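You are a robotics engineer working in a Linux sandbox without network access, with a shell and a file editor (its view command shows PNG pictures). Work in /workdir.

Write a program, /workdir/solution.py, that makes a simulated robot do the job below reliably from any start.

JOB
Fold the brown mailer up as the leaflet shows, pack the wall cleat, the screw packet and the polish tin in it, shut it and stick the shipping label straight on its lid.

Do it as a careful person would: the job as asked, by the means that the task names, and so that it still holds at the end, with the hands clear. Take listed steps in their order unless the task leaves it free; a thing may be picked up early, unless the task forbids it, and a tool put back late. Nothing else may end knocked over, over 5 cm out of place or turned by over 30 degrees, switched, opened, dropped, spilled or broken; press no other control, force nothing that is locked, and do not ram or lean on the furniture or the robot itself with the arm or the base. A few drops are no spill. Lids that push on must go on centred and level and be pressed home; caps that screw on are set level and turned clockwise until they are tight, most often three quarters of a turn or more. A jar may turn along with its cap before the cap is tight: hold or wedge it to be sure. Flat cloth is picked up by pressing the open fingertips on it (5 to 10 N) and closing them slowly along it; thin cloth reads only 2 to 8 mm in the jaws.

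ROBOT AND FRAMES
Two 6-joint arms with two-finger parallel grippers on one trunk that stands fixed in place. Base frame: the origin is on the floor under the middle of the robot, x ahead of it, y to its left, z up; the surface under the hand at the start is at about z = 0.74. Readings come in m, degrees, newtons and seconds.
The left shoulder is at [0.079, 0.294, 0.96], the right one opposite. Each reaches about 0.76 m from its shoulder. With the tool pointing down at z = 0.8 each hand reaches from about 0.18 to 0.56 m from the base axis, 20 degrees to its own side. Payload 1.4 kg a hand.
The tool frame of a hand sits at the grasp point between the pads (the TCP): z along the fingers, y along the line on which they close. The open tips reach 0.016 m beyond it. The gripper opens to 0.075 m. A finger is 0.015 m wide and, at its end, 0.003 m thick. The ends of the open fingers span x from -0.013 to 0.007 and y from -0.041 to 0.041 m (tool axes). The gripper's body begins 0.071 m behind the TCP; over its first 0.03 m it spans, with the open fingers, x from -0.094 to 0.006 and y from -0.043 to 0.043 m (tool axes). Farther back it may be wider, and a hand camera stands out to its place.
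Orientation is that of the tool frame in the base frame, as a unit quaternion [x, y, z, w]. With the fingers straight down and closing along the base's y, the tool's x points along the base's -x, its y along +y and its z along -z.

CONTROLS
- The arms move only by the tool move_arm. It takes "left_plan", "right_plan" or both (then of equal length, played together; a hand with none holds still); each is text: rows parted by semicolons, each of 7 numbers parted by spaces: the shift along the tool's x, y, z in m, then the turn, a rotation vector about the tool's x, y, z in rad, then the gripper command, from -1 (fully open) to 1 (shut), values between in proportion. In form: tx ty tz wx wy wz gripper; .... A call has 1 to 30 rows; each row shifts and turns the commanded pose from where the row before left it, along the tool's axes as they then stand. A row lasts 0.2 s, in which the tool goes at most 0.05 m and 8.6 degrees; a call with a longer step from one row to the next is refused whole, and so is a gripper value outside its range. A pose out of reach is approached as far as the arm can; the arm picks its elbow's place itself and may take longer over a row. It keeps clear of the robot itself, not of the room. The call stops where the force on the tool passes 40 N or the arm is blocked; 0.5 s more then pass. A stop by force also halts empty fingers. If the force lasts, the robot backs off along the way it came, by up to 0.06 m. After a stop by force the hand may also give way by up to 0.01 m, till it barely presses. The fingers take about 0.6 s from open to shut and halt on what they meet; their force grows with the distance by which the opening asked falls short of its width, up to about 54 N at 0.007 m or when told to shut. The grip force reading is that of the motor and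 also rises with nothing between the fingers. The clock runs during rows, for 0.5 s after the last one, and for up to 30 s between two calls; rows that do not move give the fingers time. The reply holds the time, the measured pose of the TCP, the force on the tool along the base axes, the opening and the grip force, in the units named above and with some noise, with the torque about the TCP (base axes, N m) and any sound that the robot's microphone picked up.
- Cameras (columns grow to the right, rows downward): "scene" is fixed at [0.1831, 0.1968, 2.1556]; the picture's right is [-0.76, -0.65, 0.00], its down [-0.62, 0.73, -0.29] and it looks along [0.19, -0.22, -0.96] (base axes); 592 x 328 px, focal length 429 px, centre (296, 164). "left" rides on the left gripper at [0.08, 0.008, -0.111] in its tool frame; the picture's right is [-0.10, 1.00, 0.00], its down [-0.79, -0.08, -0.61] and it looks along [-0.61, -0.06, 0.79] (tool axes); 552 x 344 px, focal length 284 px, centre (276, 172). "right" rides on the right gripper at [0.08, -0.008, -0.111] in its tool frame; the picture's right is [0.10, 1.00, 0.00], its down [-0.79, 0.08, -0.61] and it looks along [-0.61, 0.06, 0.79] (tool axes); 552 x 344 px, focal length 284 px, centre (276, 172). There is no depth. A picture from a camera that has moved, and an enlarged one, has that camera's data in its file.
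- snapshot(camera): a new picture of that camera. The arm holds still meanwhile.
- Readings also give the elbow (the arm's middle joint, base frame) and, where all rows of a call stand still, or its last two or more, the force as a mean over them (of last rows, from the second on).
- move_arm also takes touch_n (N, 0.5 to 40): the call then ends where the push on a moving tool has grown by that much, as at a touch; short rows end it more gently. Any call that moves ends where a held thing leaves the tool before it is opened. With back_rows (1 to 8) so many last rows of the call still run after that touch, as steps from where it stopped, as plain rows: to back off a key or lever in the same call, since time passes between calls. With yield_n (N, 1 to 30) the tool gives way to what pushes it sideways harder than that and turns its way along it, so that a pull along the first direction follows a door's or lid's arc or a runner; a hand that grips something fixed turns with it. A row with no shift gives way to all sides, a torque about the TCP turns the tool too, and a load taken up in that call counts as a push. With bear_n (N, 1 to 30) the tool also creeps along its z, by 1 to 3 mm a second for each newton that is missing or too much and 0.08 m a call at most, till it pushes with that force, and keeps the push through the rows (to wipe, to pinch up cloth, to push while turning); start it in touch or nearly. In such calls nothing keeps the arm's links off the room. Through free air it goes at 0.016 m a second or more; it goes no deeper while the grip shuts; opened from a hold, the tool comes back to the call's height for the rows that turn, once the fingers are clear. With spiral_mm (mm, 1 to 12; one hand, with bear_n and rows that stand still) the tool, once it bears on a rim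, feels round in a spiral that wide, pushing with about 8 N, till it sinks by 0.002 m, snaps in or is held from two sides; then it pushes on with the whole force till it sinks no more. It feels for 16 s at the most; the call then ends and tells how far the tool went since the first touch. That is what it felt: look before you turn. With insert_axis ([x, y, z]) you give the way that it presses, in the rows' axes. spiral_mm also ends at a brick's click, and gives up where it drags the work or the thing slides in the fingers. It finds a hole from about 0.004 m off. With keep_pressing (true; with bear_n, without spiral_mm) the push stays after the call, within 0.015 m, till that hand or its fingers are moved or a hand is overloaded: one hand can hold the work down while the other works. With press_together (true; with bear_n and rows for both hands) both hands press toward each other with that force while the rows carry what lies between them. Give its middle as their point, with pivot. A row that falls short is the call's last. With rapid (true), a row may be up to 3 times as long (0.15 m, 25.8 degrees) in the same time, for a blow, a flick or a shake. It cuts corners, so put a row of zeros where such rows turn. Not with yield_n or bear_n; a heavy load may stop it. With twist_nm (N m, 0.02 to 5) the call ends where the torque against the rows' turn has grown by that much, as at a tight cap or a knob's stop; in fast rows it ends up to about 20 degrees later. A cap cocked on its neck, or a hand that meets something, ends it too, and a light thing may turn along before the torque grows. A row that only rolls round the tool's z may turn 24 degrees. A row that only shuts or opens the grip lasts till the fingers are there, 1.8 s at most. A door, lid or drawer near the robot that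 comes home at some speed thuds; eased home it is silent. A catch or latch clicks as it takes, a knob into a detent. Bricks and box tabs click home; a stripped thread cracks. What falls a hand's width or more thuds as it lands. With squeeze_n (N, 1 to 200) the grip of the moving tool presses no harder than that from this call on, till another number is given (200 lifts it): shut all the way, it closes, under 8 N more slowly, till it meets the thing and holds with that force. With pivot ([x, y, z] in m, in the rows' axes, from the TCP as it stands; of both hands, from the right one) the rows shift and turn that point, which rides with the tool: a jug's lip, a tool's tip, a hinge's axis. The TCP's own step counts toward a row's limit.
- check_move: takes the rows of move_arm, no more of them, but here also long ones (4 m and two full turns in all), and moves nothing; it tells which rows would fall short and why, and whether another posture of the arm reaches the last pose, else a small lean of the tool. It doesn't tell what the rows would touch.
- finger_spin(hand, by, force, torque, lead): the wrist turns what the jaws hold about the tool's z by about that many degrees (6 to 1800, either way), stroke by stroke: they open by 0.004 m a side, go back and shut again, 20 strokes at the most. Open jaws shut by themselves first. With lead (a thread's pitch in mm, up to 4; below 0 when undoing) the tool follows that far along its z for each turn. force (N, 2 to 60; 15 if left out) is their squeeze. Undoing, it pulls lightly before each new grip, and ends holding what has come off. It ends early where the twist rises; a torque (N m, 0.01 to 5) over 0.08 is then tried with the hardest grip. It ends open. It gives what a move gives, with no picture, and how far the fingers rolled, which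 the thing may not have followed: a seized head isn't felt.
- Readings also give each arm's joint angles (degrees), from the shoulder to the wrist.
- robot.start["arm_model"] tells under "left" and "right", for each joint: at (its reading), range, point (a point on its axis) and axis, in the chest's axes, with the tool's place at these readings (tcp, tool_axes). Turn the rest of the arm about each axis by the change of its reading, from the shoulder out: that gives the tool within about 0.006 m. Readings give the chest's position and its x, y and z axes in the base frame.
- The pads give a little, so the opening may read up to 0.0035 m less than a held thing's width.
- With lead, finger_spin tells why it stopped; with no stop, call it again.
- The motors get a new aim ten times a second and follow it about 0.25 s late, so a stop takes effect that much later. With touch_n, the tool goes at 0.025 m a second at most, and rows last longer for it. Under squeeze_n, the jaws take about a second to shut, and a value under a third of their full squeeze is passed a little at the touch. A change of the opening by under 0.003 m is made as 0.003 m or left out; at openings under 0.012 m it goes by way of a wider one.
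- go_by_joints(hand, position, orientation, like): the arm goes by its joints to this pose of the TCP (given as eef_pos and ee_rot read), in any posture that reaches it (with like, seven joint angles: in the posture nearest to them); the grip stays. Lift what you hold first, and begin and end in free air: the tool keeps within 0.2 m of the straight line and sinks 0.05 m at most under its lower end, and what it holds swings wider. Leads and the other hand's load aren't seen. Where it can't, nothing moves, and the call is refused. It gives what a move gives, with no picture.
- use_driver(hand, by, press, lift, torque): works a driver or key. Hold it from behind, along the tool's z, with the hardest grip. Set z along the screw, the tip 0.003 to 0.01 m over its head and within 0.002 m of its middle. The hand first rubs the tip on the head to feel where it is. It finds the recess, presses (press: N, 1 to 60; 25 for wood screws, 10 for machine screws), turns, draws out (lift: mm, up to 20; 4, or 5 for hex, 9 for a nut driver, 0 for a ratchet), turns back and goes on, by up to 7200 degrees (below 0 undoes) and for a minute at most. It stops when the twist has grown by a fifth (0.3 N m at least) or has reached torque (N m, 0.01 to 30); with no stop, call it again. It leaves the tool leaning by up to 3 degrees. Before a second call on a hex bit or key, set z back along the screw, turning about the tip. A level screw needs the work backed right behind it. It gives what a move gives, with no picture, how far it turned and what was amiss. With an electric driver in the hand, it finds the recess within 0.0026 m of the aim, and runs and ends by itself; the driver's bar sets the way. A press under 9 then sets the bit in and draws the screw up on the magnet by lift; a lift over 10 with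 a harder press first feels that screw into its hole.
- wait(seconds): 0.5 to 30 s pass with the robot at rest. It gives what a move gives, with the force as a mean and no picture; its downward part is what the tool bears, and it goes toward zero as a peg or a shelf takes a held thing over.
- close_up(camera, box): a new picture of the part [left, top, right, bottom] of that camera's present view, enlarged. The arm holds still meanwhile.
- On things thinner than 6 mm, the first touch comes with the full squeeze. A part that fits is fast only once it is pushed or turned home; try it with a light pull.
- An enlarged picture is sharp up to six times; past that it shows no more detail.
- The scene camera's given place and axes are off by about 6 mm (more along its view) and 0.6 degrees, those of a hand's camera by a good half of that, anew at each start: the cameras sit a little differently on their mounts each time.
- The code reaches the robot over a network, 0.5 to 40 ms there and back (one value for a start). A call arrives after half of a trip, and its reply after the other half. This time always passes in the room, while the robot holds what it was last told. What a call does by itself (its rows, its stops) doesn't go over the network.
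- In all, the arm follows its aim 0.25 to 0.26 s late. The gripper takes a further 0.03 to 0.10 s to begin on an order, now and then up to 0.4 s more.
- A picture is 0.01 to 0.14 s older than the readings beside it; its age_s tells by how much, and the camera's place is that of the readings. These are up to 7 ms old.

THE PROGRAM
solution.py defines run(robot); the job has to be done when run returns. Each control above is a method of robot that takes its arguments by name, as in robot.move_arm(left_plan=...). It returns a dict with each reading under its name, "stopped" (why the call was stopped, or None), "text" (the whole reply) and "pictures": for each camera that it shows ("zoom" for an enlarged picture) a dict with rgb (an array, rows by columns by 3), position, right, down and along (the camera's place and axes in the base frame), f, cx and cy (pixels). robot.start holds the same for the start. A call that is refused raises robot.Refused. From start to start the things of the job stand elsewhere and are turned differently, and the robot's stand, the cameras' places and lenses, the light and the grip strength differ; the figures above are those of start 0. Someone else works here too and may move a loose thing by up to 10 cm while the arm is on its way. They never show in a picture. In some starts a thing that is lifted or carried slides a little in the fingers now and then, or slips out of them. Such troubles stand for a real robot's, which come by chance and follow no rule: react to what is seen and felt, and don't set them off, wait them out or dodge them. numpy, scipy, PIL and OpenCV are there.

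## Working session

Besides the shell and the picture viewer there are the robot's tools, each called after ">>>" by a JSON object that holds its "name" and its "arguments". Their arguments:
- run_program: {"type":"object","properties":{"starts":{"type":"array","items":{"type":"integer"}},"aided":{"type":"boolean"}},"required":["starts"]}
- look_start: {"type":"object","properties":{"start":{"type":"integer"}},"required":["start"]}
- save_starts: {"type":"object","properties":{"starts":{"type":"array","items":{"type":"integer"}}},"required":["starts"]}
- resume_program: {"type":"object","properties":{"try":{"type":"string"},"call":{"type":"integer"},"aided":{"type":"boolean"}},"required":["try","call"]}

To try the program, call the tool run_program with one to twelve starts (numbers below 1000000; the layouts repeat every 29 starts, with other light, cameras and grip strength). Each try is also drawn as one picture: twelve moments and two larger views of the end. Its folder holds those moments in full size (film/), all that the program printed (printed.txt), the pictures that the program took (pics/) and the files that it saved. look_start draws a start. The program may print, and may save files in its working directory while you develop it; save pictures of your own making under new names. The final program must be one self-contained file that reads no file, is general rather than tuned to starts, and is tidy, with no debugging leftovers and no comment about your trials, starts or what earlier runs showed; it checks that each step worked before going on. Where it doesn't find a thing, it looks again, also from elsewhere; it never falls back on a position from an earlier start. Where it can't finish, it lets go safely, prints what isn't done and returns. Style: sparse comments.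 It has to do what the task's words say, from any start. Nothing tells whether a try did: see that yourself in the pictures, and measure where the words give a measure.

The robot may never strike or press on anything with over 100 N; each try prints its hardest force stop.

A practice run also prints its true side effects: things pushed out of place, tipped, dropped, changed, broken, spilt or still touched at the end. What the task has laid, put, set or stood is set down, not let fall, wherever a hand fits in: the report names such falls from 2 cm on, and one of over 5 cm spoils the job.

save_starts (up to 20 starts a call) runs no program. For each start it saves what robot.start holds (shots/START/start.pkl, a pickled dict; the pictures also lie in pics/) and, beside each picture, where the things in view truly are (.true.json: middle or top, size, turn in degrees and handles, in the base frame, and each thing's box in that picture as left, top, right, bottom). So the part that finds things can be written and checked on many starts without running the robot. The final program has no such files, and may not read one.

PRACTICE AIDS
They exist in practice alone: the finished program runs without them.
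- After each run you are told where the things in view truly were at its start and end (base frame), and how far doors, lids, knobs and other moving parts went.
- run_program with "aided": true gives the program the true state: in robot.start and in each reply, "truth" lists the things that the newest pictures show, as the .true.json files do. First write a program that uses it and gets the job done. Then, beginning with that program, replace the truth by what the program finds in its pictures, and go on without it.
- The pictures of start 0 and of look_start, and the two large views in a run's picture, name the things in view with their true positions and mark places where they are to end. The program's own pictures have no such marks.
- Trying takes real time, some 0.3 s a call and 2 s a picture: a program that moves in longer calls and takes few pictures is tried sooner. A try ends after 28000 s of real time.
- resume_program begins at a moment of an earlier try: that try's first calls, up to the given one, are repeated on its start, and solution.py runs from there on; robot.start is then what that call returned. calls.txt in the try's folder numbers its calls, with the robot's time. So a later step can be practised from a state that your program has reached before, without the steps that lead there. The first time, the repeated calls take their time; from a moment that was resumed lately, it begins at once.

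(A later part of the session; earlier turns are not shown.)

```bash
cd /workdir && ls src tools && wc -l src/*.py && cat src/g_fold.py
```

```text
src:
a_geom.py
b_arm.py
c_mailer.py
d_vision.py
d_wares.py
d_xlabel.py
e_rig.py
f_calib.py
f_plan.py
g_fold.py
h_pack.py
i_shut.py
j_label.py
k_job.py
x1.py
x2.py
x3.py
x4.py
x_base.py
x_dev.py

tools:
build.py
cal1.py
cal2.py
caldata.py
calfit.py
fit0.py
kin.py
lib.py
log.py
mont.py
reach.py
recal.py
rect.py
show.sh
stage.py
sub.py
   116 src/a_geom.py
   103 src/b_arm.py
   130 src/c_mailer.py
   212 src/d_vision.py
    59 src/d_wares.py
   107 src/d_xlabel.py
   239 src/e_rig.py
   118 src/f_calib.py
   168 src/f_plan.py
   338 src/g_fold.py
   185 src/h_pack.py
   106 src/i_shut.py
   150 src/j_label.py
   228 src/k_job.py
     2 src/x1.py
     2 src/x2.py
    17 src/x3.py
    14 src/x4.py
    32 src/x_base.py
   102 src/x_dev.py
  2428 total


# ---------------------------------------------------------------- folding

SETTING = 9  # seconds that a crease is held for it to keep most of its fold


class Side:
    """One hand's view of the mailer, in mm: u points from the middle to the hand's side, y to the lid, z up."""

    def __init__(self, rig, mailer, hand):
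        self.rig, self.mailer, self.hand, self.s = rig, mailer, hand, -SIDE[hand]

    def at(self, u, y, z, panel='floor'):
        return self.mailer.at(self.s * u, y, z, panel)

    def facing(self, inward=0, away=0, yaw=0):
        """Hand axes: the fingers point inward and away by these angles; at yaw 0 they close along u."""
        R = turn(EY, self.s * inward) @ turn(EX, away) @ turn(EZ, self.s * yaw) @ axes(-EZ, -EY)
        return self.mailer.place[:3, :3] @ R

    def tip(self, R, u, y, z, out=0):
        """The pose with the fingertips' middle, or the point out mm toward the outer finger, at a place."""
        return tool(R, self.at(u, y, z), TIP + EY * SIDE[self.hand] * out * MM)

    def go(self, *path, **options):
        self.rig.go(self.hand, *path, **options)

    def outward(self):
        """The fingertips' u."""
        return self.s * apply(inv(self.mailer.place) @ self.rig.where(self.hand), TIP)[0] / MM


def hold_down(side, R, u, y, z=2, force=16):
    rig, hand = side.rig, side.hand
    side.go((side.tip(R, u + 8, y + 6, 93 + z), 0), side.tip(R, u, y + 6, 40 + z), rest=1)
    T = side.tip(R, u, y, z)
    side.go(side.tip(R, u, y, 12 + z), T, step=0.012, rest=1)
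    asked = force - 5
    for _ in range(3):
        side.go(rig.arm[hand].pushing(T, -EZ * asked), step=0.004, rest=2)
        missing = force + 2 - rig.force(hand)[2]
        if abs(missing) < 3:
            break
        asked += 0.7 * missing
    dbg('held', side)


class Flap:
    """A panel that lies flat, worked by one hand's outer finger. r is measured outward from its hinge."""

    def __init__(self, side, hinge, out, length, push=8):
        self.side, self.hinge, self.out, self.length, self.push = side, vec(*hinge), vec(*out), length, push
        self.yaw = 97  # the tip's lower corner leads

    def finger(self, r, z, lean, jaw, push=(0, 0)):
        side = self.side
        if self.out[0]:
            R, offset = side.facing(lean), jaw / 2
        else:
            R, offset = side.facing(10, lean, self.yaw), -jaw / 2
        T = side.tip(R, *(self.hinge + r * self.out), z, offset)
        force = side.mailer.way(*(-push[0] * self.out * (side.s, 1)), push[1])
        return side.rig.arm[side.hand].pushing(T, force), jaw * MM

    def beyond(self):
        """How far outside the free edge the outer finger stands (mm)."""
        side = self.side
        off = apply(side.rig.where(side.hand), TIP) - apply(self.finger(self.length, 0, 12, 60)[0], TIP)
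        return off @ side.mailer.way(*(self.out * (side.s, 1))) / MM

    def catch(self, low, tries=1):
        """Lifts the free edge with the finger's pad, far enough for it to stay off the table."""
        side, L = self.side, self.length
        side.go(self.finger(L + 7, 40, 12, 60), rest=1)
        side.go(self.finger(L + 7, 4, 12, 60), step=0.012)
        for left in range(tries)[::-1]:
            side.go(self.finger(L + 7, low, 12, 60), step=0.008, rest=1)
            dbg('down', side)
            side.go(self.finger(L, low, 12, 60, (self.push, 0)), step=0.01, rest=min(left, 2))
            dbg_note('beyond', low, self.beyond(), side.rig.force(side.hand))
            if not left or -10 < self.beyond() < 0.5:
                break
            if self.beyond() > 0:  # the table's edge is in the way
                low += 1.3
            else:
                side.go(self.finger(L - 5, 6, 12, 60), self.finger(L + 7, 6, 12, 60), step=0.01)
                low -= 2.5
        side.go(self.finger(L, low + 20, 12, 60, (self.push, 0)), step=0.001)
        dbg('edge', side)
        side.go(*[self.finger(L * cosd(a), L * sind(a) - 4, 12, np.interp(a, (30, 60), (60, 36)),
                              (np.interp(a, (10, 50), (self.push, 4)), 0)) for a in range(20, 71, 10)], step=0.006)
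        dbg('lifted', side)
        self.yaw = 88
        side.go(self.finger(L - 5, L - 5, 12, 50), self.finger(L + 12, 45, 12, 60), self.finger(L + 8, 4, 12, 60),
                step=0.015, rest=1)
        dbg('out', side)

    def sweep(self, start, end, grasp=15):
        """Carries the lifted edge on round the hinge."""
        path = []
        for a in np.linspace(start, end, 13):
            lean, jaw = np.interp(a, (20, 80), (12, 36)), np.interp(a, (30, 70), (60, 34))
            slope = max(a, 90 - lean)
            r, z = self.length * vec(cosd(a), sind(a)) - grasp * vec(cosd(slope), sind(slope))
            down = max(a - 80, 0)
            path.append(self.finger(r, max(z, 4), lean, jaw, 4 * vec(cosd(down), -sind(down))))
        self.side.go(*path, step=0.008, rest=1)
        dbg('swept', self.side)

    def flatten(self):
        r = 22 - self.length
        self.side.go(self.finger(r, 16, 36, 34, (1, -5)), self.finger(r, 9, 36, 34, (0, -12)), step=0.008, rest=2)
        dbg('flat', self.side)
        self.side.go(self.finger(r + 3, 22, 36, 34))

    def leave(self):
        r = 22 - self.length
        self.side.go(self.finger(r + 20, 55, 36, 34), self.finger(r + 55, 90, 25, 34), step=0.02)
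        dbg('free', self.side)


def lift_off(side):
    """Takes a holding finger off the floor, away from the front wall."""
    T = side.rig.where(side.hand)
    side.go(*[shifted(T, side.mailer.way(0, y, z) * MM) for y, z in ((0, 10), (12, 20), (14, 60), (10, 110))],
            step=0.015)
    side.go(parked(side.hand))


def withdraw(rig, *hands):
    rig.move({hand: [shifted(rig.goal(hand), EZ * 0.07), parked(hand)] for hand in hands})


def crease_back_ear(rig, mailer, hand):
    side, other = Side(rig, mailer, hand), Side(rig, mailer, OTHER[hand])
    hold_down(other, other.facing(20, 10), 42, 96)
    ear = Flap(side, (100.4, 96), (1, 0), 61)
    ear.catch(-8)
    ear.sweep(20, 140)
    ear.flatten()
    ear.leave()
    withdraw(rig, *HANDS)


def on_ear(side, wall, pitch, spot, dz=0):
    """The pose that holds the standing back ear at a spot (mm along the wall, mm off it)."""
    y, z = turn(EZ, wall)[:2, :2] @ spot
    return side.tip(side.facing(0, pitch), 100, 65.6 + y, 1.5 + z + dz)


def expect_layers(side, layers, what):
    if not -2 < side.rig.width(side.hand) / MM - 3 * layers < 3:
        raise Trouble(f'the {side.hand} hand has not got {what}')


def pinch_ear(side, wall, spot, pitch=0):
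    side.go((on_ear(side, wall, pitch, spot, 55), 0.035), rest=1)
    side.go(on_ear(side, wall, pitch, spot), step=0.02, rest=1)
    side.go((on_ear(side, wall, pitch, spot), 0), rest=4)
    expect_layers(side, 1, 'the back ear')


def swing_back_wall(side, taken, start, end, spot, pitch=0):
    side.go(*[on_ear(side, a, pitch + a - taken, spot, -2.5 * min(1, (a - taken) / 20))
              for a in np.linspace(start, end, 7)[1:]], step=0.008, rest=1)


def let_go(side, jaw=0.025, back=0.07):
    T = side.rig.goal(side.hand)
    side.go((T, jaw), rest=2)
    side.go(shifted(T, -T[:3, 2] * back), step=0.025)


def slide(rig, mailer, place, *hands):
    shift = place @ inv(mailer.place)
    rig.move({hand: [shift @ rig.goal(hand)] for hand in hands}, step=0.012, swing=3, rest=1)
    mailer.place = place


def crease_back_wall(rig, mailer, place):
    """Also draws the blank to a place while both hands hold it."""
    right, left = Side(rig, mailer, 'right'), Side(rig, mailer, 'left')
    start, pitch = mailer.angles['back'], np.interp(mailer.place[0, 3], (0.275, 0.33), (-22, 0))
    pinch_ear(right, start, (11, 40), pitch)
    swing_back_wall(right, start, start, 48, (11, 40), pitch)
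    pinch_ear(left, 48, (30, 38))
    slide(rig, mailer, place @ pose(None, vec(-6, -19, 0) * MM), *HANDS)  # the swings push the blank on by this much
    let_go(right)
    right.go(parked('right'))
    swing_back_wall(left, 48, 48, 94, (30, 38))
    rig.pause(SETTING)
    dbg('94', left)
    swing_back_wall(left, 48, 94, 50, (30, 38))
    let_go(left)
    left.go(parked('left'))


def crease_front_wall(rig, mailer, push):
    side, other = Side(rig, mailer, 'right'), Side(rig, mailer, 'left')
    hold_down(other, other.facing(24, -7, 78), 35, 38, force=21)
    wall = Flap(side, (28, -65.6), (0, -1), 68.7, push)
    wall.catch(-3.5, 7)
    wall.sweep(20, 147)
    rig.pause(SETTING)
    dbg('set', side)
    wall.leave()
    withdraw(rig, *HANDS)


def crease_front_ear(rig, mailer, hand):
    side, other = Side(rig, mailer, hand), Side(rig, mailer, OTHER[hand])
    hold_down(other, other.facing(7, -5), 33, -48)
    frame = mailer.folded({'front': 89}).frames()['front']
    R = frame[:3, :3] @ turn(EZ, side.s * 20) @ axes(EY, side.s * EX)

    def jaws(u, far, near, y=-103, push=(0, 0)):
        T = tool(R, apply(frame, vec(side.s * u, y, (far + near) / 2) * MM))
        return rig.arm[hand].pushing(T, frame[:3, :3] @ vec(side.s * push[0], 0, push[1])), (far - near) * MM

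    side.go(jaws(150, -22, -42, -150), rest=1)
    side.go(jaws(150, -22, -42), step=0.02, rest=1)
    dbg('behind', side)
    side.go(jaws(151, 12, -20, push=(0, 2)), jaws(139, 28, -18, push=(-1.5, 1)), jaws(120, 38, -14, push=(-2.5, 0)), step=0.008, rest=1)
    dbg('90', side)
    side.go(jaws(102, 42, -5, push=(-2.5, 0)), jaws(88, 38, 0, push=(-2, 0)), jaws(80, 28, 0, push=(-1.5, 0)), jaws(72, 20, 0), step=0.008, rest=1)
    dbg('150', side)
    side.go(jaws(72, 4, 4), rest=5, squeeze_n=18)
    dbg('shut', side)
    expect_layers(side, 2.3, 'the front ear flat on its wall')
    side.go(jaws(72, 22, 0), rest=1, squeeze_n=200)
    dbg('open', side)
    side.go(jaws(76, 34, 0, -120), jaws(84, 36, -2, -145), jaws(100, 40, -10, -165), step=0.012)
    dbg('free', side)
    side.go(parked(hand))
    lift_off(other)


def roll_side_wall(rig, mailer, hand):
    side, other = Side(rig, mailer, hand), Side(rig, mailer, OTHER[hand])
    level = rig.goal(other.hand)

    def far(u, z, lean, away, jaw=0, push=(0, 0)):
        T = side.tip(side.facing(lean, away), u, -8, z, -jaw / 2)
        return rig.arm[hand].pushing(T, mailer.way(side.s * push[0], 0, push[1])), jaw * MM

    def spot(outer, inner, d=50):
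        half = (outer + inner) / 2
        return (vec(103.3, 1.5) + 69.1 * vec(cosd(outer), sind(outer)) + 6.7 * vec(cosd(half), sind(half))
                + d * vec(cosd(inner), sind(inner)) + 4 * vec(sind(inner), -cosd(inner)))

    side.go(far(262, 90, 32, 10))
    for tilt in (9, 12, 15):  # the other hand tips the blank, so that the finger gets under its edge
        side.go(far(264, 10, 32, 10), step=0.02)
        other.go(about(other.at(103, 0, 0), mailer.way(0, other.s), tilt) @ level, swing=2, rest=1)
        dbg('tilted', side)
        side.go(far(231, 10, 32, 10), step=0.01, rest=1)
        dbg('under', side)
        if side.outward() < 236.5:
            break
    other.go(level, swing=2, rest=1)

    def rolled(outer, inner, d, lean, away, jaw, force=2):
        return far(*spot(outer, inner, d), lean, away, jaw, force * vec(-sind(inner), min(cosd(inner), 0)))

    side.go(far(218, 28, 32, 12, push=(-1, 0)), rolled(35, 60, 48, 32, 16, 20), rolled(55, 80, 42, 32, 20, 40),
            rolled(75, 102, 38, 28, 25, 60), rolled(92, 125, 38, 22, 27, 72), step=0.008, rest=1)
    dbg('90', side)
    side.go(rolled(92, 150, 38, 16, 27, 72, 3), rolled(92, 170, 38, 13, 27, 72, 3), step=0.008, rest=1)
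    dbg('168', side)
    side.go(rolled(90, 190, 38, 10, 27, 66, 4), rolled(90, 210, 42, 5, 27, 58, 4), rolled(90, 228, 50, 0, 27, 52, 4),
            step=0.008, rest=1)
    dbg('228', side)
    side.go(far(75, 26, 0, 27, 42), far(88, 24, 0, 27, 22), step=0.008, rest=1)
    dbg('250', side)
    clicks = rig.clicks
    for z in (27, 32, 36):
        side.go(far(94, z, 0, 27, 22), far(100, z, 0, 27, 0), rest=5, squeeze_n=200)
        dbg('shut', side)
        if rig.width(hand) < 0.006:
            raise Trouble(f'the {hand} wall has not rolled over')
        if rig.width(hand) < 0.012:
            side.go(far(100, z, 0, 27, 0), rest=1, squeeze_n=12)
            side.go(far(100, 12, 0, 27, 0), step=0.002, rest=1)  # the pads draw the tabs into their slots
            dbg('drag', side)
        if rig.clicks > clicks:
            break
        side.go((rig.goal(hand), 0.02), rest=2)
    else:
        raise Trouble(f'the tabs of the {hand} wall do not click home')
    side.go(shifted(rig.where(hand), EZ * MM), rest=2, squeeze_n=200)
    dbg('hold', side)


def astride(side, panel, u, y, far, near, lean, push=(0, 0)):
    """Pose and jaw width for fingers that lie along a standing panel, far and near mm inside of its outer face."""
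    frame = side.mailer.frames()[panel]
    down = 1 if panel == 'front' else -1
    R = frame[:3, :3] @ turn(EZ, side.s * down * lean) @ axes(down * EY, side.s * EX)
    T = tool(R, apply(frame, vec(side.s * u, y, (far + near) / 2) * MM))
    return side.rig.arm[side.hand].pushing(T, frame[:3, :3] @ vec(side.s * push[0], 0, push[1])), (far - near) * MM


def crease_wing(rig, mailer, hand):
    side, other = Side(rig, mailer, hand), Side(rig, mailer, OTHER[hand])
    other.go(astride(other, 'lid', 120, 335, 24, -21, 50))
    other.go(astride(other, 'lid', 55, 280, 24, -21, 50), step=0.02, rest=1)
    other.go(astride(other, 'lid', 55, 280, 1.5, 1.5, 50), rest=4)
    dbg('held', other)
    expect_layers(other, 1, 'the lid')

    def jaws(u, far, near, y=205, push=(0, 0)):
        return astride(side, 'lid', u, y, far, near, 60, push)

    side.go(jaws(190, -15, -35, 240))
    side.go(jaws(140, -15, -35), step=0.02, rest=1)
    dbg('behind', side)
    side.go(jaws(141, 12, -20, push=(0, 2)), jaws(131, 28, -18, push=(-1.5, 1)), jaws(112, 38, -14, push=(-2.5, 0)), step=0.008, rest=1)
    dbg('90', side)
    side.go(jaws(94, 42, -6, push=(-3, 0)), jaws(80, 38, -2, push=(-2.5, 0)), jaws(72, 28, -2, push=(-1.5, 0)), jaws(62, 20, -2), step=0.008, rest=1)
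    dbg('150', side)
    side.go(jaws(62, 4, 4), rest=8, squeeze_n=25)
    dbg('shut', side)
    expect_layers(side, 2, 'the wing flat on the lid')
    side.go(jaws(62, 24, -4), rest=1, squeeze_n=200)
    side.go(jaws(80, 42, -6), jaws(105, 48, -8, 215), jaws(160, 48, -8, 245), step=0.012)
    dbg('free', side)
    side.go(parked(hand))
    let_go(other, 0.04, 0.085)
    other.go(parked(other.hand))


def grip_wall(side):
    R = side.facing(0, 27)
    side.go((side.tip(R, 100, -40, 110), 0.04))
    side.go(side.tip(R, 100, -8, 35), step=0.02, rest=1)
    side.go((side.tip(R, 100, -8, 35), 0), rest=4)
    expect_layers(side, 3, 'the side wall')
```

```bash
cd /workdir && cat src/k_job.py src/x1.py src/x_dev.py
```

```text
# ---------------------------------------------------------------- the job

def is_at(mailer, place, slack=1):
    d = gap(mailer.place, place)
    return norm(d[:2]) < 0.012 * slack and abs(np.degrees(d[5])) < 3.5 * slack


class Job:
    def __init__(self, robot):
        self.rig = Rig(robot)
        self.mailer = self.stations = None

    def see(self, angles=None, *free):
        self.mailer = observe(self.rig, self.mailer.folded(angles or {}), *free)

    def attempt(self, move, *args):
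        """Makes a move; if it goes wrong the hands come home, so that what has come of it can be seen."""
        try:
            move(self.rig, *args)
            return True
        except Trouble as trouble:
            print(f'Looking again, as {trouble}')
            free_hands(self.rig, self.mailer)
            return False
        finally:
            self.rig.anchor()

    def stays(self, name, angle, move, *args):
        """Folds a panel and looks whether it stays near an angle."""
        felt = self.attempt(move, self.mailer, *args)
        self.see({name: angle} if felt else {}, name)
        return abs(self.mailer.angles[name] - angle) < 0.45 * angle

    def crease(self, name, *args):
        if not any(self.stays(name, *args) for _ in range(3)):
            raise Trouble(f'the {name} does not stay folded')

    def pinch_flat(self, name, move, hand, carrier):
        """Folds a panel that is hard to see edge on; the jaws' width tells whether it lay flat on its carrier."""
        for _ in range(4):
            felt = self.attempt(move, self.mailer, hand)
            self.see({name: 92} if felt else {}, *carrier)
            if felt:
                return
        raise Trouble(f'the {name} does not get folded')

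    def bring(self, place, slack, *how):
        """Shoves the mailer until it lies near a place."""
        for _ in range(4):
            if is_at(self.mailer, place, slack):
                return
            count = 3 + int(norm(gap(self.mailer.place, place) * (1, 1, 0, 0, 0, 0.1)) / 0.015)
            self.attempt(shove, [blend(self.mailer.place, place, t) for t in np.linspace(0, 1, count)], *how)
            self.see()

    def place_box(self, place):
        for _ in range(3):
            if not is_at(self.mailer, place, 2):
                self.attempt(move_box, self.mailer, place)
                self.see({}, 'lid')

    def look_round(self):
        rig = self.rig
        views = [View(rig.robot.start['pictures']['scene'], rig.gain['scene'])]
        rig.move({hand: [(parked(hand), JAW)] for hand in HANDS}, rest=1)
        views.append(rig.look('scene'))
        rig.bench = Bench(views)
        for _ in range(3):
            self.mailer, agrees = calibrate(rig)
            if agrees:
                break
        else:
            raise Trouble('the cameras and the arms do not agree')
        for view in views:
            view.T = rig.scene.T
        rig.bench = Bench(views)
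        locate_label(rig, self.mailer)
        travel(rig, 'right', parked('right'))
        self.stations = Stations(rig.bench)

    def lay_out(self):
        rig, stations = self.rig, self.stations
        holds = [hold for middle in (0.01, 0.06) for hold in two_holds(vec(0, middle, CARD), 0.1, range(0, 360, 20))]
        for count in range(24):
            locate_items(rig, ITEMS, self.mailer)
            self.see()
            route = blank_route(rig.bench, self.mailer.place, stations.flat)
            box = Mailer(stations.packing, FORMED)
            move = Staging(rig, self.mailer, box, route, (stations.flat, stations.folding)).next_move()
            if move:
                self.attempt(rearrange, self.mailer, *move)
            elif is_at(self.mailer, stations.flat, 1.2 + count / 20):
                return
            else:
                self.attempt(shove, route, holds)
        raise Trouble('the flat mailer does not get to where it can be folded')

    def fold_back(self):
        for hand in HANDS:
            self.crease(f'{hand} back ear', 92, crease_back_ear, hand)
        self.crease('back', 45, crease_back_wall, self.stations.folding)

    def fold_front(self):
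        holds = two_holds(EZ * CARD, 0.14, (180,)) + two_holds(vec(0, -0.02, CARD), 0.075, (180,))
        for shift, slack, push in ((0, 1.3, 9), (0, 1, 13), (-0.012, 0.6, 11), (-0.02, 0.6, 13), (0.008, 0.6, 15)):
            self.bring(shifted(self.stations.folding, EX * shift), slack, holds, self.mailer)
            if self.stays('front', 85, crease_front_wall, push):
                break
        else:
            raise Trouble('the front wall does not stay folded')
        self.mailer.angles['front'] = 85
        for hand in HANDS:
            self.pinch_flat(f'{hand} front ear', crease_front_ear, hand, ())

    def roll_walls(self, rig):
        """Rolls the side walls that still lie flat; one hand steadies the box while the other works."""
        def side(hand):
            return Side(rig, self.mailer, hand)

        def roll(hand):
            roll_side_wall(rig, self.mailer, hand)
            self.mailer.angles |= {name: angle for name, angle in FORMED.items() if name.startswith(hand)}
            let_go(side(OTHER[hand]))
            withdraw(rig, OTHER[hand])

        if self.mailer.angles['left inner']:
            grip_wall(side('left'))
        else:
            back = self.mailer.angles['back']
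            pinch_ear(side('right'), back, (30, 38))
            swing_back_wall(side('right'), back, back, 88, (30, 38))
            self.see({'back': 88}, 'back')
            roll('left')
        slide(rig, self.mailer, self.stations.last_wall, 'left')
        self.see({'back': 89, 'front': 88})
        roll('right')
        slide(rig, self.mailer, self.stations.packing, 'right')
        let_go(side('right'), 0.04, 0.085)
        rig.go('right', parked('right'))

    def fold_sides(self):
        for _ in range(4):
            self.attempt(self.roll_walls)
            if self.mailer.angles['right inner']:
                self.see(FORMED, 'lid')
                return self.place_box(self.stations.packing)
            if self.mailer.angles['left inner']:
                self.see()
            else:
                self.see({'back': 50}, 'back')
        raise Trouble('the side walls do not get rolled in')

    def pack(self):
        rig, loose = self.rig, list(ITEMS)
        for _ in range(12):
            locate_items(rig, loose, self.mailer)
            name = loose[0]
            grasp = best_grasp(rig, name, rig.bench.items[name], self.mailer, LEANS[name])
            move = None if grasp else Staging(rig, self.mailer, self.mailer).next_move()
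            if grasp:
                self.attempt(carry, name, grasp, self.mailer)
            elif move:
                self.attempt(rearrange, self.mailer, *move)
            else:
                raise Trouble(f'the {name} is out of reach')
            self.see({}, 'lid')
            if is_packed(rig, self.mailer, name):
                del loose[0], rig.bench.items[name]
            if not loose:
                return
        raise Trouble(f'the {loose[0]} does not get into the box')

    def fold_lid(self):
        self.place_box(self.stations.shutting)
        for hand in HANDS:
            self.pinch_flat(f'{hand} wing', crease_wing, hand, ['lid'])
        for _ in range(3):
            if self.attempt(crease_tuck, self.mailer):
                return self.see({'lid': -12, 'tuck': 84}, 'lid')
            self.see({}, 'lid')
        raise Trouble('the tuck does not get folded')

    def shut(self):
        is_shut(self.rig, self.mailer)
        for _ in range(4):
            place, felt = self.mailer.place, self.attempt(shut_lid, self.mailer)
            self.see({'lid': 91 if felt else 35, 'back': 91, 'tuck': 90})
            if felt and is_at(self.mailer, place, 1.5) and is_shut(self.rig, self.mailer):
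                return
        raise Trouble('the lid does not stay shut')

    def label(self):
        rig, tried = self.rig, []
        for _ in range(7):
            label = locate_label(rig, self.mailer)
            pinch, take, lay, spot, place = plan_label(rig, label, self.mailer.place, tried)
            dbg_note('plan', pinch.roll, pinch.lean, take, lay, heading(spot), place[:2, 3] * 1000, heading(place))
            if not is_at(self.mailer, place, 1.5):
                self.bring(place, 1, two_holds(EZ * LABEL_SPOT[2, 3], 0.075, (180,)), None, PRESSES[2:3])
                self.attempt(press_lid, self.mailer, [(-20, -36)])
                self.see()
                continue
            tried.append((pinch.roll, pinch.lean, take))
            if self.attempt(take_label, label, pinch, take):
                self.see()
                frame = self.mailer.place @ spot
                aim = aim_label(rig, pinch, lay, frame)
                if aim is not None or on_feeder(rig, label[:3, 3], self.mailer)[1] < 0.7:
                    break
                rig.go('right', (rig.goal('right'), JAW), rest=2)
        else:
            raise Trouble('the label does not come off its feeder')
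        self.attempt(lay_label, pinch, lay, frame, frame if aim is None else aim)
        spots = [(x * way, y) for y, way in ((33, 1), (0, -1), (-36, 1)) for x in (-30, 0, 30)]
        if not any(self.attempt(press_lid, self.mailer, spots) for _ in range(2)):
            raise Trouble('the label does not get pressed down')
        self.see()
        frame = self.mailer.place @ spot
        stuck, share = fit_label([rig.zoom(apply(frame, flat(rectangle(LABEL))), 0.03)], frame,
                                 vec(0.012, 0.012, 0.0005, 0.002, 0.002, 0.08), (14, 8, 4, 2, 1.5))
        dbg_note('stuck', round(share, 2), gap(frame, stuck)[:3] * 1000, np.degrees(gap(frame, stuck)[3:]))
        if share < 0.5 or abs(np.degrees(gap(frame, stuck)[5])) > 5:
            raise Trouble('the label does not lie straight on the lid')


STEPS = (Job.look_round, Job.lay_out, Job.fold_back, Job.fold_front, Job.fold_sides, Job.pack, Job.fold_lid, Job.shut, Job.label)
def run(robot):
    dev_run(robot)

# ---- dev harness
import pickle, base64, traceback, builtins
np.set_printoptions(precision=1, suppress=True, linewidth=200)
LOGF = None; ROBOT = None
def print(*a, **k):
    builtins.print(*a, **k, **({'file': LOGF, 'flush': True} if LOGF else {}))
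class Counter:
    def __init__(s, robot, n=0):
        global ROBOT, LOGF
        s._r = robot; s.n = n; s.start = robot.start; s.Refused = robot.Refused; s.truth = {}; s.views = []; ROBOT = s; LOGF = open('log.txt', 'w')
    def __getattr__(s, name):
        f = getattr(s._r, name)
        def g(**kw):
            s.n += 1
            r = f(**kw)
            for t in r.get('truth', []) or []:
                s.truth[t['name']] = t; t['call'] = s.n
            for l in r.get('text', '').split('\n'):
                if any(w in l for w in ('click', 'thud', 'heard', 'crack')): print('  [%d] HEARD %s' % (s.n, l))
            if r.get('stopped'): print('  [%d] STOPPED %s' % (s.n, r['stopped']))
            return r
        return g
def plain(v):
    if isinstance(v, (Mailer, Stations, Bench)): return ('OBJ', type(v).__name__, vars(v))
    return v
def unplain(v):
    return mk(globals()[v[1]], v[2]) if isinstance(v, tuple) and len(v) == 3 and isinstance(v[0], str) and v[0] == 'OBJ' else v
def save(name, rig, **more):
    r = rig.robot
    st = dict(aim=rig.aim, grip=rig.grip, reply={k: v for k, v in rig.reply.items() if k not in ('pictures', 'arm_model')}, arm={h: vars(a) for h, a in rig.arm.items()},
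              scene={k: v for k, v in vars(rig.scene).items() if k in ('camera', 'f', 'centre', 'given', 'T', 'size')})
    st['extra'] = {k: plain(v) for k, v in vars(rig).items() if k not in ('robot', 'aim', 'grip', 'reply', 'arm', 'scene')}
    pickle.dump((r.n, st, {k: plain(v) for k, v in more.items()}), open('ck_%s.pkl' % name, 'wb'))
    print('CK', name, r.n, 't', rig.reply['time_s'])
def restore(robot):
    n, st, more = pickle.loads(base64.b64decode(STATE))
    rig = mk(Rig, dict(aim=st['aim'], grip=st['grip'], reply=st['reply'], arm={h: mk(Arm, a) for h, a in st['arm'].items()}, scene=mk(View, st['scene']), **{k: unplain(v) for k, v in st['extra'].items()}))
    rig.robot = Counter(robot, n) if robot else None
    for a in rig.arm.values(): vars(a).setdefault('shift', EZ * vars(a).get('lift', 0))
    for k, v in dict(laden=False, clicks=0, halted=set()).items(): vars(rig).setdefault(k, v)
    return rig, {k: unplain(v) for k, v in more.items()}
def mk(c, d):
    o = c.__new__(c); vars(o).update(d); return o
SHORT = lambda n: n.replace('brown mailer ', '').replace('left ', 'L').replace('right ', 'R').replace(' wall', '').replace('wall ', '').replace('lid wing', 'wing').replace(' flap', '').replace('back ear', 'be').replace('front ear', 'fe')
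def fresh(k=1): return {n: t for n, t in ROBOT.truth.items() if t['call'] > ROBOT.n - k}
def truth_line(T):
    m = T.get('brown mailer')
    return '%s %s' % (m and '(%.0f %.0f %.0f %s)' % (m['centre'][0] * 1000, m['centre'][1] * 1000, m['yaw'], m['tilt']), ' '.join('%s=%.0f' % (SHORT(k), t['now']) for k, t in sorted(T.items()) if 'now' in t and abs(t['now']) > 2))
def tipat(rig, m, h, point=TIP):
    return apply(inv(m.place), apply(rig.where(h), point)) * 1000
def short(v):
    if isinstance(v, (float, np.floating)): return '%.2f' % v if abs(v) < 2 else '%.1f' % v
    if isinstance(v, tuple): return ' '.join(map(short, v))
    return str(v)
def dbg_note(*a): print('[%d]' % ROBOT.n, *map(short, a))
def dbg_travel(hand, room):
    if room < 20: dbg_note('tight travel', hand, room)
def dbg_seen(rig, m, share, free):
    dbg_note('seen', m.place[:2, 3] * 1000, heading(m.place), share, *['%s=%.0f' % (SHORT(k), m.angles[k]) for k in free], '|', truth_line(fresh()))
def dbg_item(rig, name, place, fit):
    t = fresh(2).get(name)
    dbg_note(' ', name[-6:], fit, place is not None and (place[:2, 3] * 1000, round(heading(place))), '|', t and (vec(*t['centre']) * 1000, t['yaw']))
CAMS = ()
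def dbg_label(rig, tag, frame):
    for c in CAMS: rig.look(c)
    t = fresh(len(CAMS)).get('shipping label')
    dbg_note(tag, apply(inv(frame), apply(rig.where('right'), TIP)) * 1000, rig.force('right'), rig.width('right') * 1000, t and (vec(*t['centre']) * 1000, t['yaw'], t['tilt']))
SHOW = None
def dbg(tag, side, cam=None):
    rig, h = side.rig, side.hand
    look = CAMS and (SHOW is None or tag.split()[0] in SHOW)
    if look:
        for c in CAMS: rig.look(h if c == 'hand' else c)
    dbg_note(' ', tag, h[0], tipat(rig, side.mailer, h) * (side.s, 1, 1), rig.force(h), 'w%.1f' % (rig.width(h) * 1000), truth_line(fresh(len(CAMS))) if look else '')
def dbl(tag, side, other, extra=None):
    rig = side.rig
    for c in CAMS: rig.look('right' if c == 'hand' else c)
    dbg_note(' ', tag, tipat(rig, side.mailer, 'right'), tipat(rig, side.mailer, 'left'), *[side.mailer.place[:3, :3].T @ extra[h] * 1000 for h in HANDS[::-1] if extra], truth_line(fresh(len(CAMS))) if CAMS else '')
def dev_run(robot, last=99):
    if 'STATE' in globals():
        rig, st = restore(robot); first = st.pop('k'); job = mk(Job, dict(st, rig=rig))
    else:
        job, first = Job(Counter(robot)), 0
    for k, step in list(enumerate(STEPS))[first:last]:
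        try: step(job)
        except Exception as e:
            print(traceback.format_exc()[-900:])
            builtins.print('FAILED', step.__name__, ROBOT.n, repr(e)[:200])
            for c in ('scene', 'left', 'right'): job.rig.look(c)
            print(truth_line(fresh(3)))
            return
        save(str(k + 1), job.rig, k=k + 1, **{n: v for n, v in vars(job).items() if n != 'rig'})
    builtins.print('DONE', ROBOT.n)
LOG=[]
_play=Rig.play
def _logged(self,tracks,**o):
    try: _play(self,tracks,**o)
    finally:
        LOG.append((self.robot.n,{h:self.aim[h].copy() for h in HANDS},{k:v for k,v in self.reply.items() if k not in('pictures','arm_model','truth')},o))
        pickle.dump(LOG,open('log.pkl','wb'))
Rig.play=_logged
```

```bash
cd /workdir && cat src/a_geom.py src/b_arm.py src/c_mailer.py
```

```text
"""Folds a roll-end mailer, packs it, shuts it and labels it with two arms."""
import heapq
import itertools
import re

import cv2
import numpy as np
from scipy.ndimage import map_coordinates
from scipy.optimize import least_squares
from scipy.spatial.transform import Rotation

MM = 0.001
TABLE = 0.74
HANDS = ('left', 'right')
SIDE = {'left': 1, 'right': -1}
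OTHER = {'left': 'right', 'right': 'left'}
EX, EY, EZ = np.eye(3)


class Trouble(Exception):
    """A step did not work."""


def vec(*values):
    return np.array(values, float)


def norm(v):
    return float(np.linalg.norm(v))


def unit(v):
    return np.asarray(v, float) / norm(v)


def cosd(a):
    return np.cos(np.radians(a))


def sind(a):
    return np.sin(np.radians(a))


def wrap(degrees, period=360):
    return (degrees + period / 2) % period - period / 2


def rot(rotvec):
    return cv2.Rodrigues(np.asarray(rotvec, float))[0]


def rotvec(matrix):
    return Rotation.from_matrix(matrix).as_rotvec()


def turn(axis, degrees):
    return rot(unit(axis) * np.radians(degrees))


def pose(R=None, p=(0, 0, 0)):
    T = np.eye(4)
    T[:3, 3] = p
    if R is not None:
        T[:3, :3] = R
    return T


def inv(T):
    return pose(T[:3, :3].T, -T[:3, :3].T @ T[:3, 3])


def apply(T, points):
    return np.asarray(points, float) @ T[:3, :3].T + T[:3, 3]


def about(point, axis, degrees):
    R = turn(axis, degrees)
    return pose(R, point - R @ point)


def shifted(T, d):
    return pose(T[:3, :3], T[:3, 3] + d)


def nudge(x):
    return pose(rot(x[3:6]), x[:3])


def gap(A, B):
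    """Shift and rotation vector that lead from pose A to pose B, in A's axes."""
    D = inv(A) @ B
    return np.r_[D[:3, 3], rotvec(D[:3, :3])]


def blend(A, B, t):
    R = A[:3, :3] @ rot(t * rotvec(A[:3, :3].T @ B[:3, :3]))
    return pose(R, A[:3, 3] + t * (B[:3, 3] - A[:3, 3]))


def axes(z, x):
    z = unit(z)
    x = unit(np.asarray(x, float) - z * np.dot(x, z))
    return np.c_[x, np.cross(z, x), z]


def on_table(x, y, yaw):
    return pose(turn(EZ, yaw), (x, y, TABLE))


def flat(points, z=0.0):
    return np.c_[points, np.full(len(points), z)]


def heading(T):
    return float(np.degrees(np.arctan2(T[1, 0], T[0, 0])))


# ---------------------------------------------------------------- arms

TIP = vec(0, 0, 16) * MM
CORNER = vec(5, 0, 16) * MM  # where leaning fingertips touch
JAW = 0.075
MOVING = [0, 1, 3, 4, 5, 6]


FINGER = np.array([(x, y, z) for z in np.linspace(16, -55, 9) for y in (0, 2.5 + (16 - z) / 4)
                   for x in np.linspace(np.interp(-z, (-16, 35, 55), (-6, -58, -94)), 6, 4)]) * MM
PALM = np.array([(x, y, z) for x in np.linspace(-94, 6, 5) for y in np.linspace(-45, 45, 4) for z in (-64, -95)]
                + [(x, y, z) for x in (35, 65, 95) for y in (-21, 21) for z in (-96, -126)]) * MM


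def tool(R, at, point=TIP):
    """The hand's pose with axes R that puts its given point at a place."""
    return pose(R, np.asarray(at, float) - R @ point)


class Arm:
    """Closed-form kinematics of one arm, with the offsets of its joint readings."""

    def __init__(self, hand, start):
        model = start['arm_model'][hand]
        points = np.array(model['point'])[MOVING] + start['chest position']
        self.hand, self.side = hand, SIDE[hand]
        self.limits = np.radians(np.array(model['range'])[MOVING])
        self.base = vec(points[0, 0], points[0, 1], points[1, 2])
        self.offset = np.zeros(6)
        self.shift = np.zeros(3)
        self.mount = np.eye(4)

    SHOULDER, UPPER, FORE, WRIST = 0.02, 0.264, vec(0.245, 0.06), 0.074
    HAND = vec(0.044, 0, 0.1663)
    STIFFNESS = vec(200, 250, 200, 16, 16, 9)
    HOME = np.radians((0, 20, 88, 72, 90, 0))

    def chain(self, q):
        """Tool pose and the places of shoulder, elbow, wrist pitch and wrist yaw."""
        R1 = rot(EZ * (-self.side * q[0]))
        shoulder = self.base + R1[:, 0] * self.SHOULDER
        elbow = shoulder + R1 @ vec(np.sin(q[1]), 0, np.cos(q[1])) * self.UPPER
        R3 = R1 @ rot(EY * (q[1] + q[2] - np.pi / 2))
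        pitch = elbow + R3 @ vec(self.FORE[0], 0, self.FORE[1])
        R4 = R3 @ rot(EY * q[3])
        wrist = pitch + R4[:, 0] * self.WRIST
        R = R4 @ rot(EZ * (self.side * (q[4] - np.pi / 2))) @ rot(EX * (-self.side * q[5])) @ np.c_[-EZ, EY, EX]
        return pose(R, wrist + R @ self.HAND), (shoulder, elbow, pitch, wrist), R4

    def forward(self, q):
        return self.chain(q)[0]

    def inverse(self, T):
        """Joint angles for a pose, and how far inside their ranges they are (degrees)."""
        R = T[:3, :3]
        w = T[:3, 3] - R @ self.HAND - self.base
        yaw = np.arctan2(w[1], w[0])
        R = rot(-EZ * yaw) @ R
        pitch = np.pi / 2 + np.arctan2(-R[0, 2], -R[2, 2])
        swing = np.arcsin(np.clip(R[1, 2], -1, 1))
        rest = rot(-EZ * swing) @ rot(-EY * pitch) @ R
        roll = np.arctan2(rest[2, 1], rest[1, 1])
        x = np.hypot(w[0], w[1]) - self.SHOULDER - self.WRIST * np.cos(pitch)
        z = w[2] + self.WRIST * np.sin(pitch)
        fore, reach = norm(self.FORE), np.hypot(x, z)
        c = (reach ** 2 - self.UPPER ** 2 - fore ** 2) / (2 * self.UPPER * fore)
        bend = np.arccos(np.clip(c, -1, 1))
        q1 = np.arctan2(x, z) - np.arctan2(fore * np.sin(bend), self.UPPER + fore * np.cos(bend))
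        q2 = bend + np.arctan2(self.FORE[1], self.FORE[0])
        q = vec(-self.side * yaw, q1, q2, pitch - q1 - q2 + np.pi / 2,
                np.pi / 2 + self.side * swing, -self.side * roll)
        room = np.minimum(q - self.offset - self.limits[:, 0], self.limits[:, 1] - q + self.offset).min()
        return q, float(np.degrees(min(room, 0.6 * (bend - 0.15) - max(c - 1, 0))))

    def adjust(self, offset, shift, mount):
        """Takes over a calibration; in the home posture the wrist's offsets turn the hand without shifting it."""
        bent = self.forward(self.HOME + offset * (0, 0, 0, 1, 1, 1))
        self.offset, self.shift, self.mount = offset.copy(), shift + (self.forward(self.HOME) - bent)[:3, 3], nudge(mount)

    def to_true(self, T):
        return shifted(self.forward(self.inverse(T)[0] + self.offset), self.shift)

    def to_read(self, T):
        return self.forward(self.inverse(shifted(T, -self.shift))[0] - self.offset)

    def room(self, T):
        return self.inverse(T)[1]

    def pushing(self, T, force, point=TIP):
        """The pose to ask of the soft joints so that the hand, standing at T, pushes with a force."""
        q = self.inverse(T)[0]
        here = apply(self.forward(q), point)
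        torque = [(apply(self.forward(q + d), point) - here) @ force / 1e-5 for d in np.eye(6) * 1e-5]
        return self.forward(q + torque / self.STIFFNESS)

    def spheres(self, T, jaw):
        """Centres and radii that stand for the hand, the wrist and the forearm."""
        _, (_, elbow, pitch, wrist), R = self.chain(self.inverse(T)[0])
        hand = np.vstack([(FINGER + EY * jaw / 2) * (1, s, 1) for s in (-1, 1)] + [PALM])
        links = np.vstack([np.linspace(elbow, pitch, 7), np.linspace(pitch, wrist + T[:3, 2] * 0.05, 5),
                           wrist + R[:, 2] * 0.04, wrist + R[:, 2] * 0.075])
        return np.vstack([apply(T, hand), links]), np.r_[np.zeros(len(hand)), np.full(len(links), 0.035)]

# ---------------------------------------------------------------- the mailer's shape

CARD = 3 * MM


def both_sides(half):
    return half + [(-x, y) for x, y in half[::-1]]


def blank_panels():
    """name: (parent, hinge point, hinge axis, outline). x runs to the right, y to the lid; mm."""
    panels = {
        'floor': (None, (0, 0), (1, 0), both_sides([(103.3, -65.6), (103.3, 65.6)])),
        'front': ('floor', (0, -65.6), (-1, 0), both_sides([(100.4, -134.3), (100.4, -65.6)])),
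        'back': ('floor', (0, 65.6), (1, 0), both_sides([(100.4, 65.6), (100.4, 134.5)])),
        'lid': ('back', (0, 134.5), (1, 0), both_sides([(92.4, 134.5), (92.4, 262.4)])),
        'tuck': ('lid', (0, 262.4), (1, 0), both_sides(
            [(87.5, 262.4), (87.5, 303), (85.8, 311.5), (81, 318.8), (74, 323.7), (65.5, 325.4)])),
    }
    ear = [(100.4, 69), (157.5, 69), (161.5, 73), (161.5, 117), (137, 130.4), (100.4, 132.7)]
    sided = {
        'outer': ('floor', 103.3, [(103.3, -66.8), (172.4, -66.8), (172.4, 66.8), (103.3, 66.8)]),
        'top': ('outer', 172.4, [(172.4, -62.6), (179.1, -62.4), (179.1, 62.4), (172.4, 62.6)]),
        'inner': ('top', 179.1, [(179.1, -62.4), (246.4, -60), (246.4, -48), (249.4, -46), (249.4, -24),
                                 (246.4, -22), (246.4, 22), (249.4, 24), (249.4, 46), (246.4, 48),
                                 (246.4, 60), (179.1, 62.4)]),
        'back ear': ('back', 100.4, ear),
        'front ear': ('front', 100.4, [(x, -y) for x, y in ear[::-1]]),
        'wing': ('lid', 92.4, [(92.4, 138), (103, 139.8), (112, 143.5), (121, 149.8), (130, 158.5), (138, 168.5),
                               (145, 179.5), (152, 191.5), (152, 234.8), (92.4, 255.5)]),
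    }
    for name, (parent, x, outline) in sided.items():
        for hand in HANDS:
            s = -SIDE[hand]
            panels[f'{hand} {name}'] = (f'{hand} {parent}' if parent in sided else parent, (s * x, 0), (0, -s),
                                        [(s * u, v) for u, v in outline][::s])
    return {name: (parent, vec(*point, 1.5) * MM, vec(*axis, 0), np.array(outline, float) * MM)
            for name, (parent, point, axis, outline) in panels.items()}


PANELS = blank_panels()
NAMES = list(PANELS)
FORMED = {'front': 88, 'back': 89} | {f'{hand} {part}': angle for hand in HANDS for part, angle in (
    ('front ear', 90), ('back ear', 90), ('outer', 90), ('top', 80), ('inner', 100))}


def inside(outline, points):
    """Which of the 2-D points lie within a polygon."""
    a, b = outline, np.roll(outline, -1, 0)
    x, y = points[..., 0, None], points[..., 1, None]
    spans = (a[:, 1] > y) != (b[:, 1] > y)
    cross = a[:, 0] + (y - a[:, 1]) * (b[:, 0] - a[:, 0]) / (b[:, 1] - a[:, 1] + 1e-12)
    return (spans & (x < cross)).sum(-1) % 2 == 1


def distance_to(outline, points):
    """How far 2-D points lie outside a polygon."""
    a, d = outline, np.roll(outline, -1, 0) - outline
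    t = np.clip(((points[:, None] - a) * d).sum(-1) / (d * d).sum(-1), 0, 1)
    return np.linalg.norm(points[:, None] - a - t[..., None] * d, axis=-1).min(1) * ~inside(outline, points)


def rim_samples(step=4 * MM):
    """Points on the cut edges: panel index, place and outward normal in the flat blank."""
    index, places, normals = [], [], []
    for k, name in enumerate(NAMES):
        outline = PANELS[name][3]
        for a, b in zip(outline, np.roll(outline, -1, 0)):
            if norm(b - a) < 5 * MM:
                continue
            count, along = max(1, int(norm(b - a) / step)), unit(b - a)
            for t in (np.arange(count) + 0.5) / count:
                index.append(k)
                places.append(np.r_[a + t * (b - a), CARD / 2])
                normals.append((along[1], -along[0], 0))
    return np.array(index), np.array(places), np.array(normals)


RIM_PANEL, RIM, RIM_OUT = rim_samples()


class Mailer:
    """Where the mailer's floor lies and how far each panel is folded (degrees)."""

    def __init__(self, place, angles=None):
        self.place = place
        self.angles = dict.fromkeys(NAMES, 0.0) | (angles or {})

    def folded(self, angles):
        return Mailer(self.place, self.angles | angles)

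    def frames(self):
        frames = {}
        for name, (parent, point, axis, _) in PANELS.items():
            frames[name] = frames[parent] @ about(point, axis, self.angles[name]) if parent else self.place
        return frames

    def corners(self):
        return {name: apply(frame, flat(PANELS[name][3], CARD / 2)) for name, frame in self.frames().items()}

    def at(self, x, y, z=0.0, panel='floor'):
        frame = self.place if panel == 'floor' else self.frames()[panel]
        return apply(frame, vec(x, y, z) * MM)

    def way(self, x, y, z=0.0):
        return self.place[:3, :3] @ vec(x, y, z)

    def clearance(self, centres, radii):
        """The least room between spheres and the panels that stand up."""
        least = np.inf
        for name, frame in self.frames().items():
            if frame[2, 2] < 0.95:
                p = apply(inv(frame), centres)
                least = min(least, (np.hypot(distance_to(PANELS[name][3], p[:, :2]), p[:, 2] - CARD / 2) - radii).min())
        return least - CARD / 2

    def hidden(self, eye, points, frames, but=None):
        """Which points have card between them and the eye."""
        covered = np.zeros(len(points), bool)
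        for k, name in enumerate(NAMES):
            back = inv(frames[name])
            e, p = apply(back, eye), apply(back, points)
            t = (CARD / 2 - e[2]) / (p[:, 2] - e[2] + 1e-12)
            before = (t > 0) & ((1 - t) * np.linalg.norm(p - e, axis=1) > 2 * MM)
            if but is not None:
                before &= but != k
            covered[before] |= inside(PANELS[name][3], (e + t[:, None] * (p - e))[before, :2])
        return covered
```

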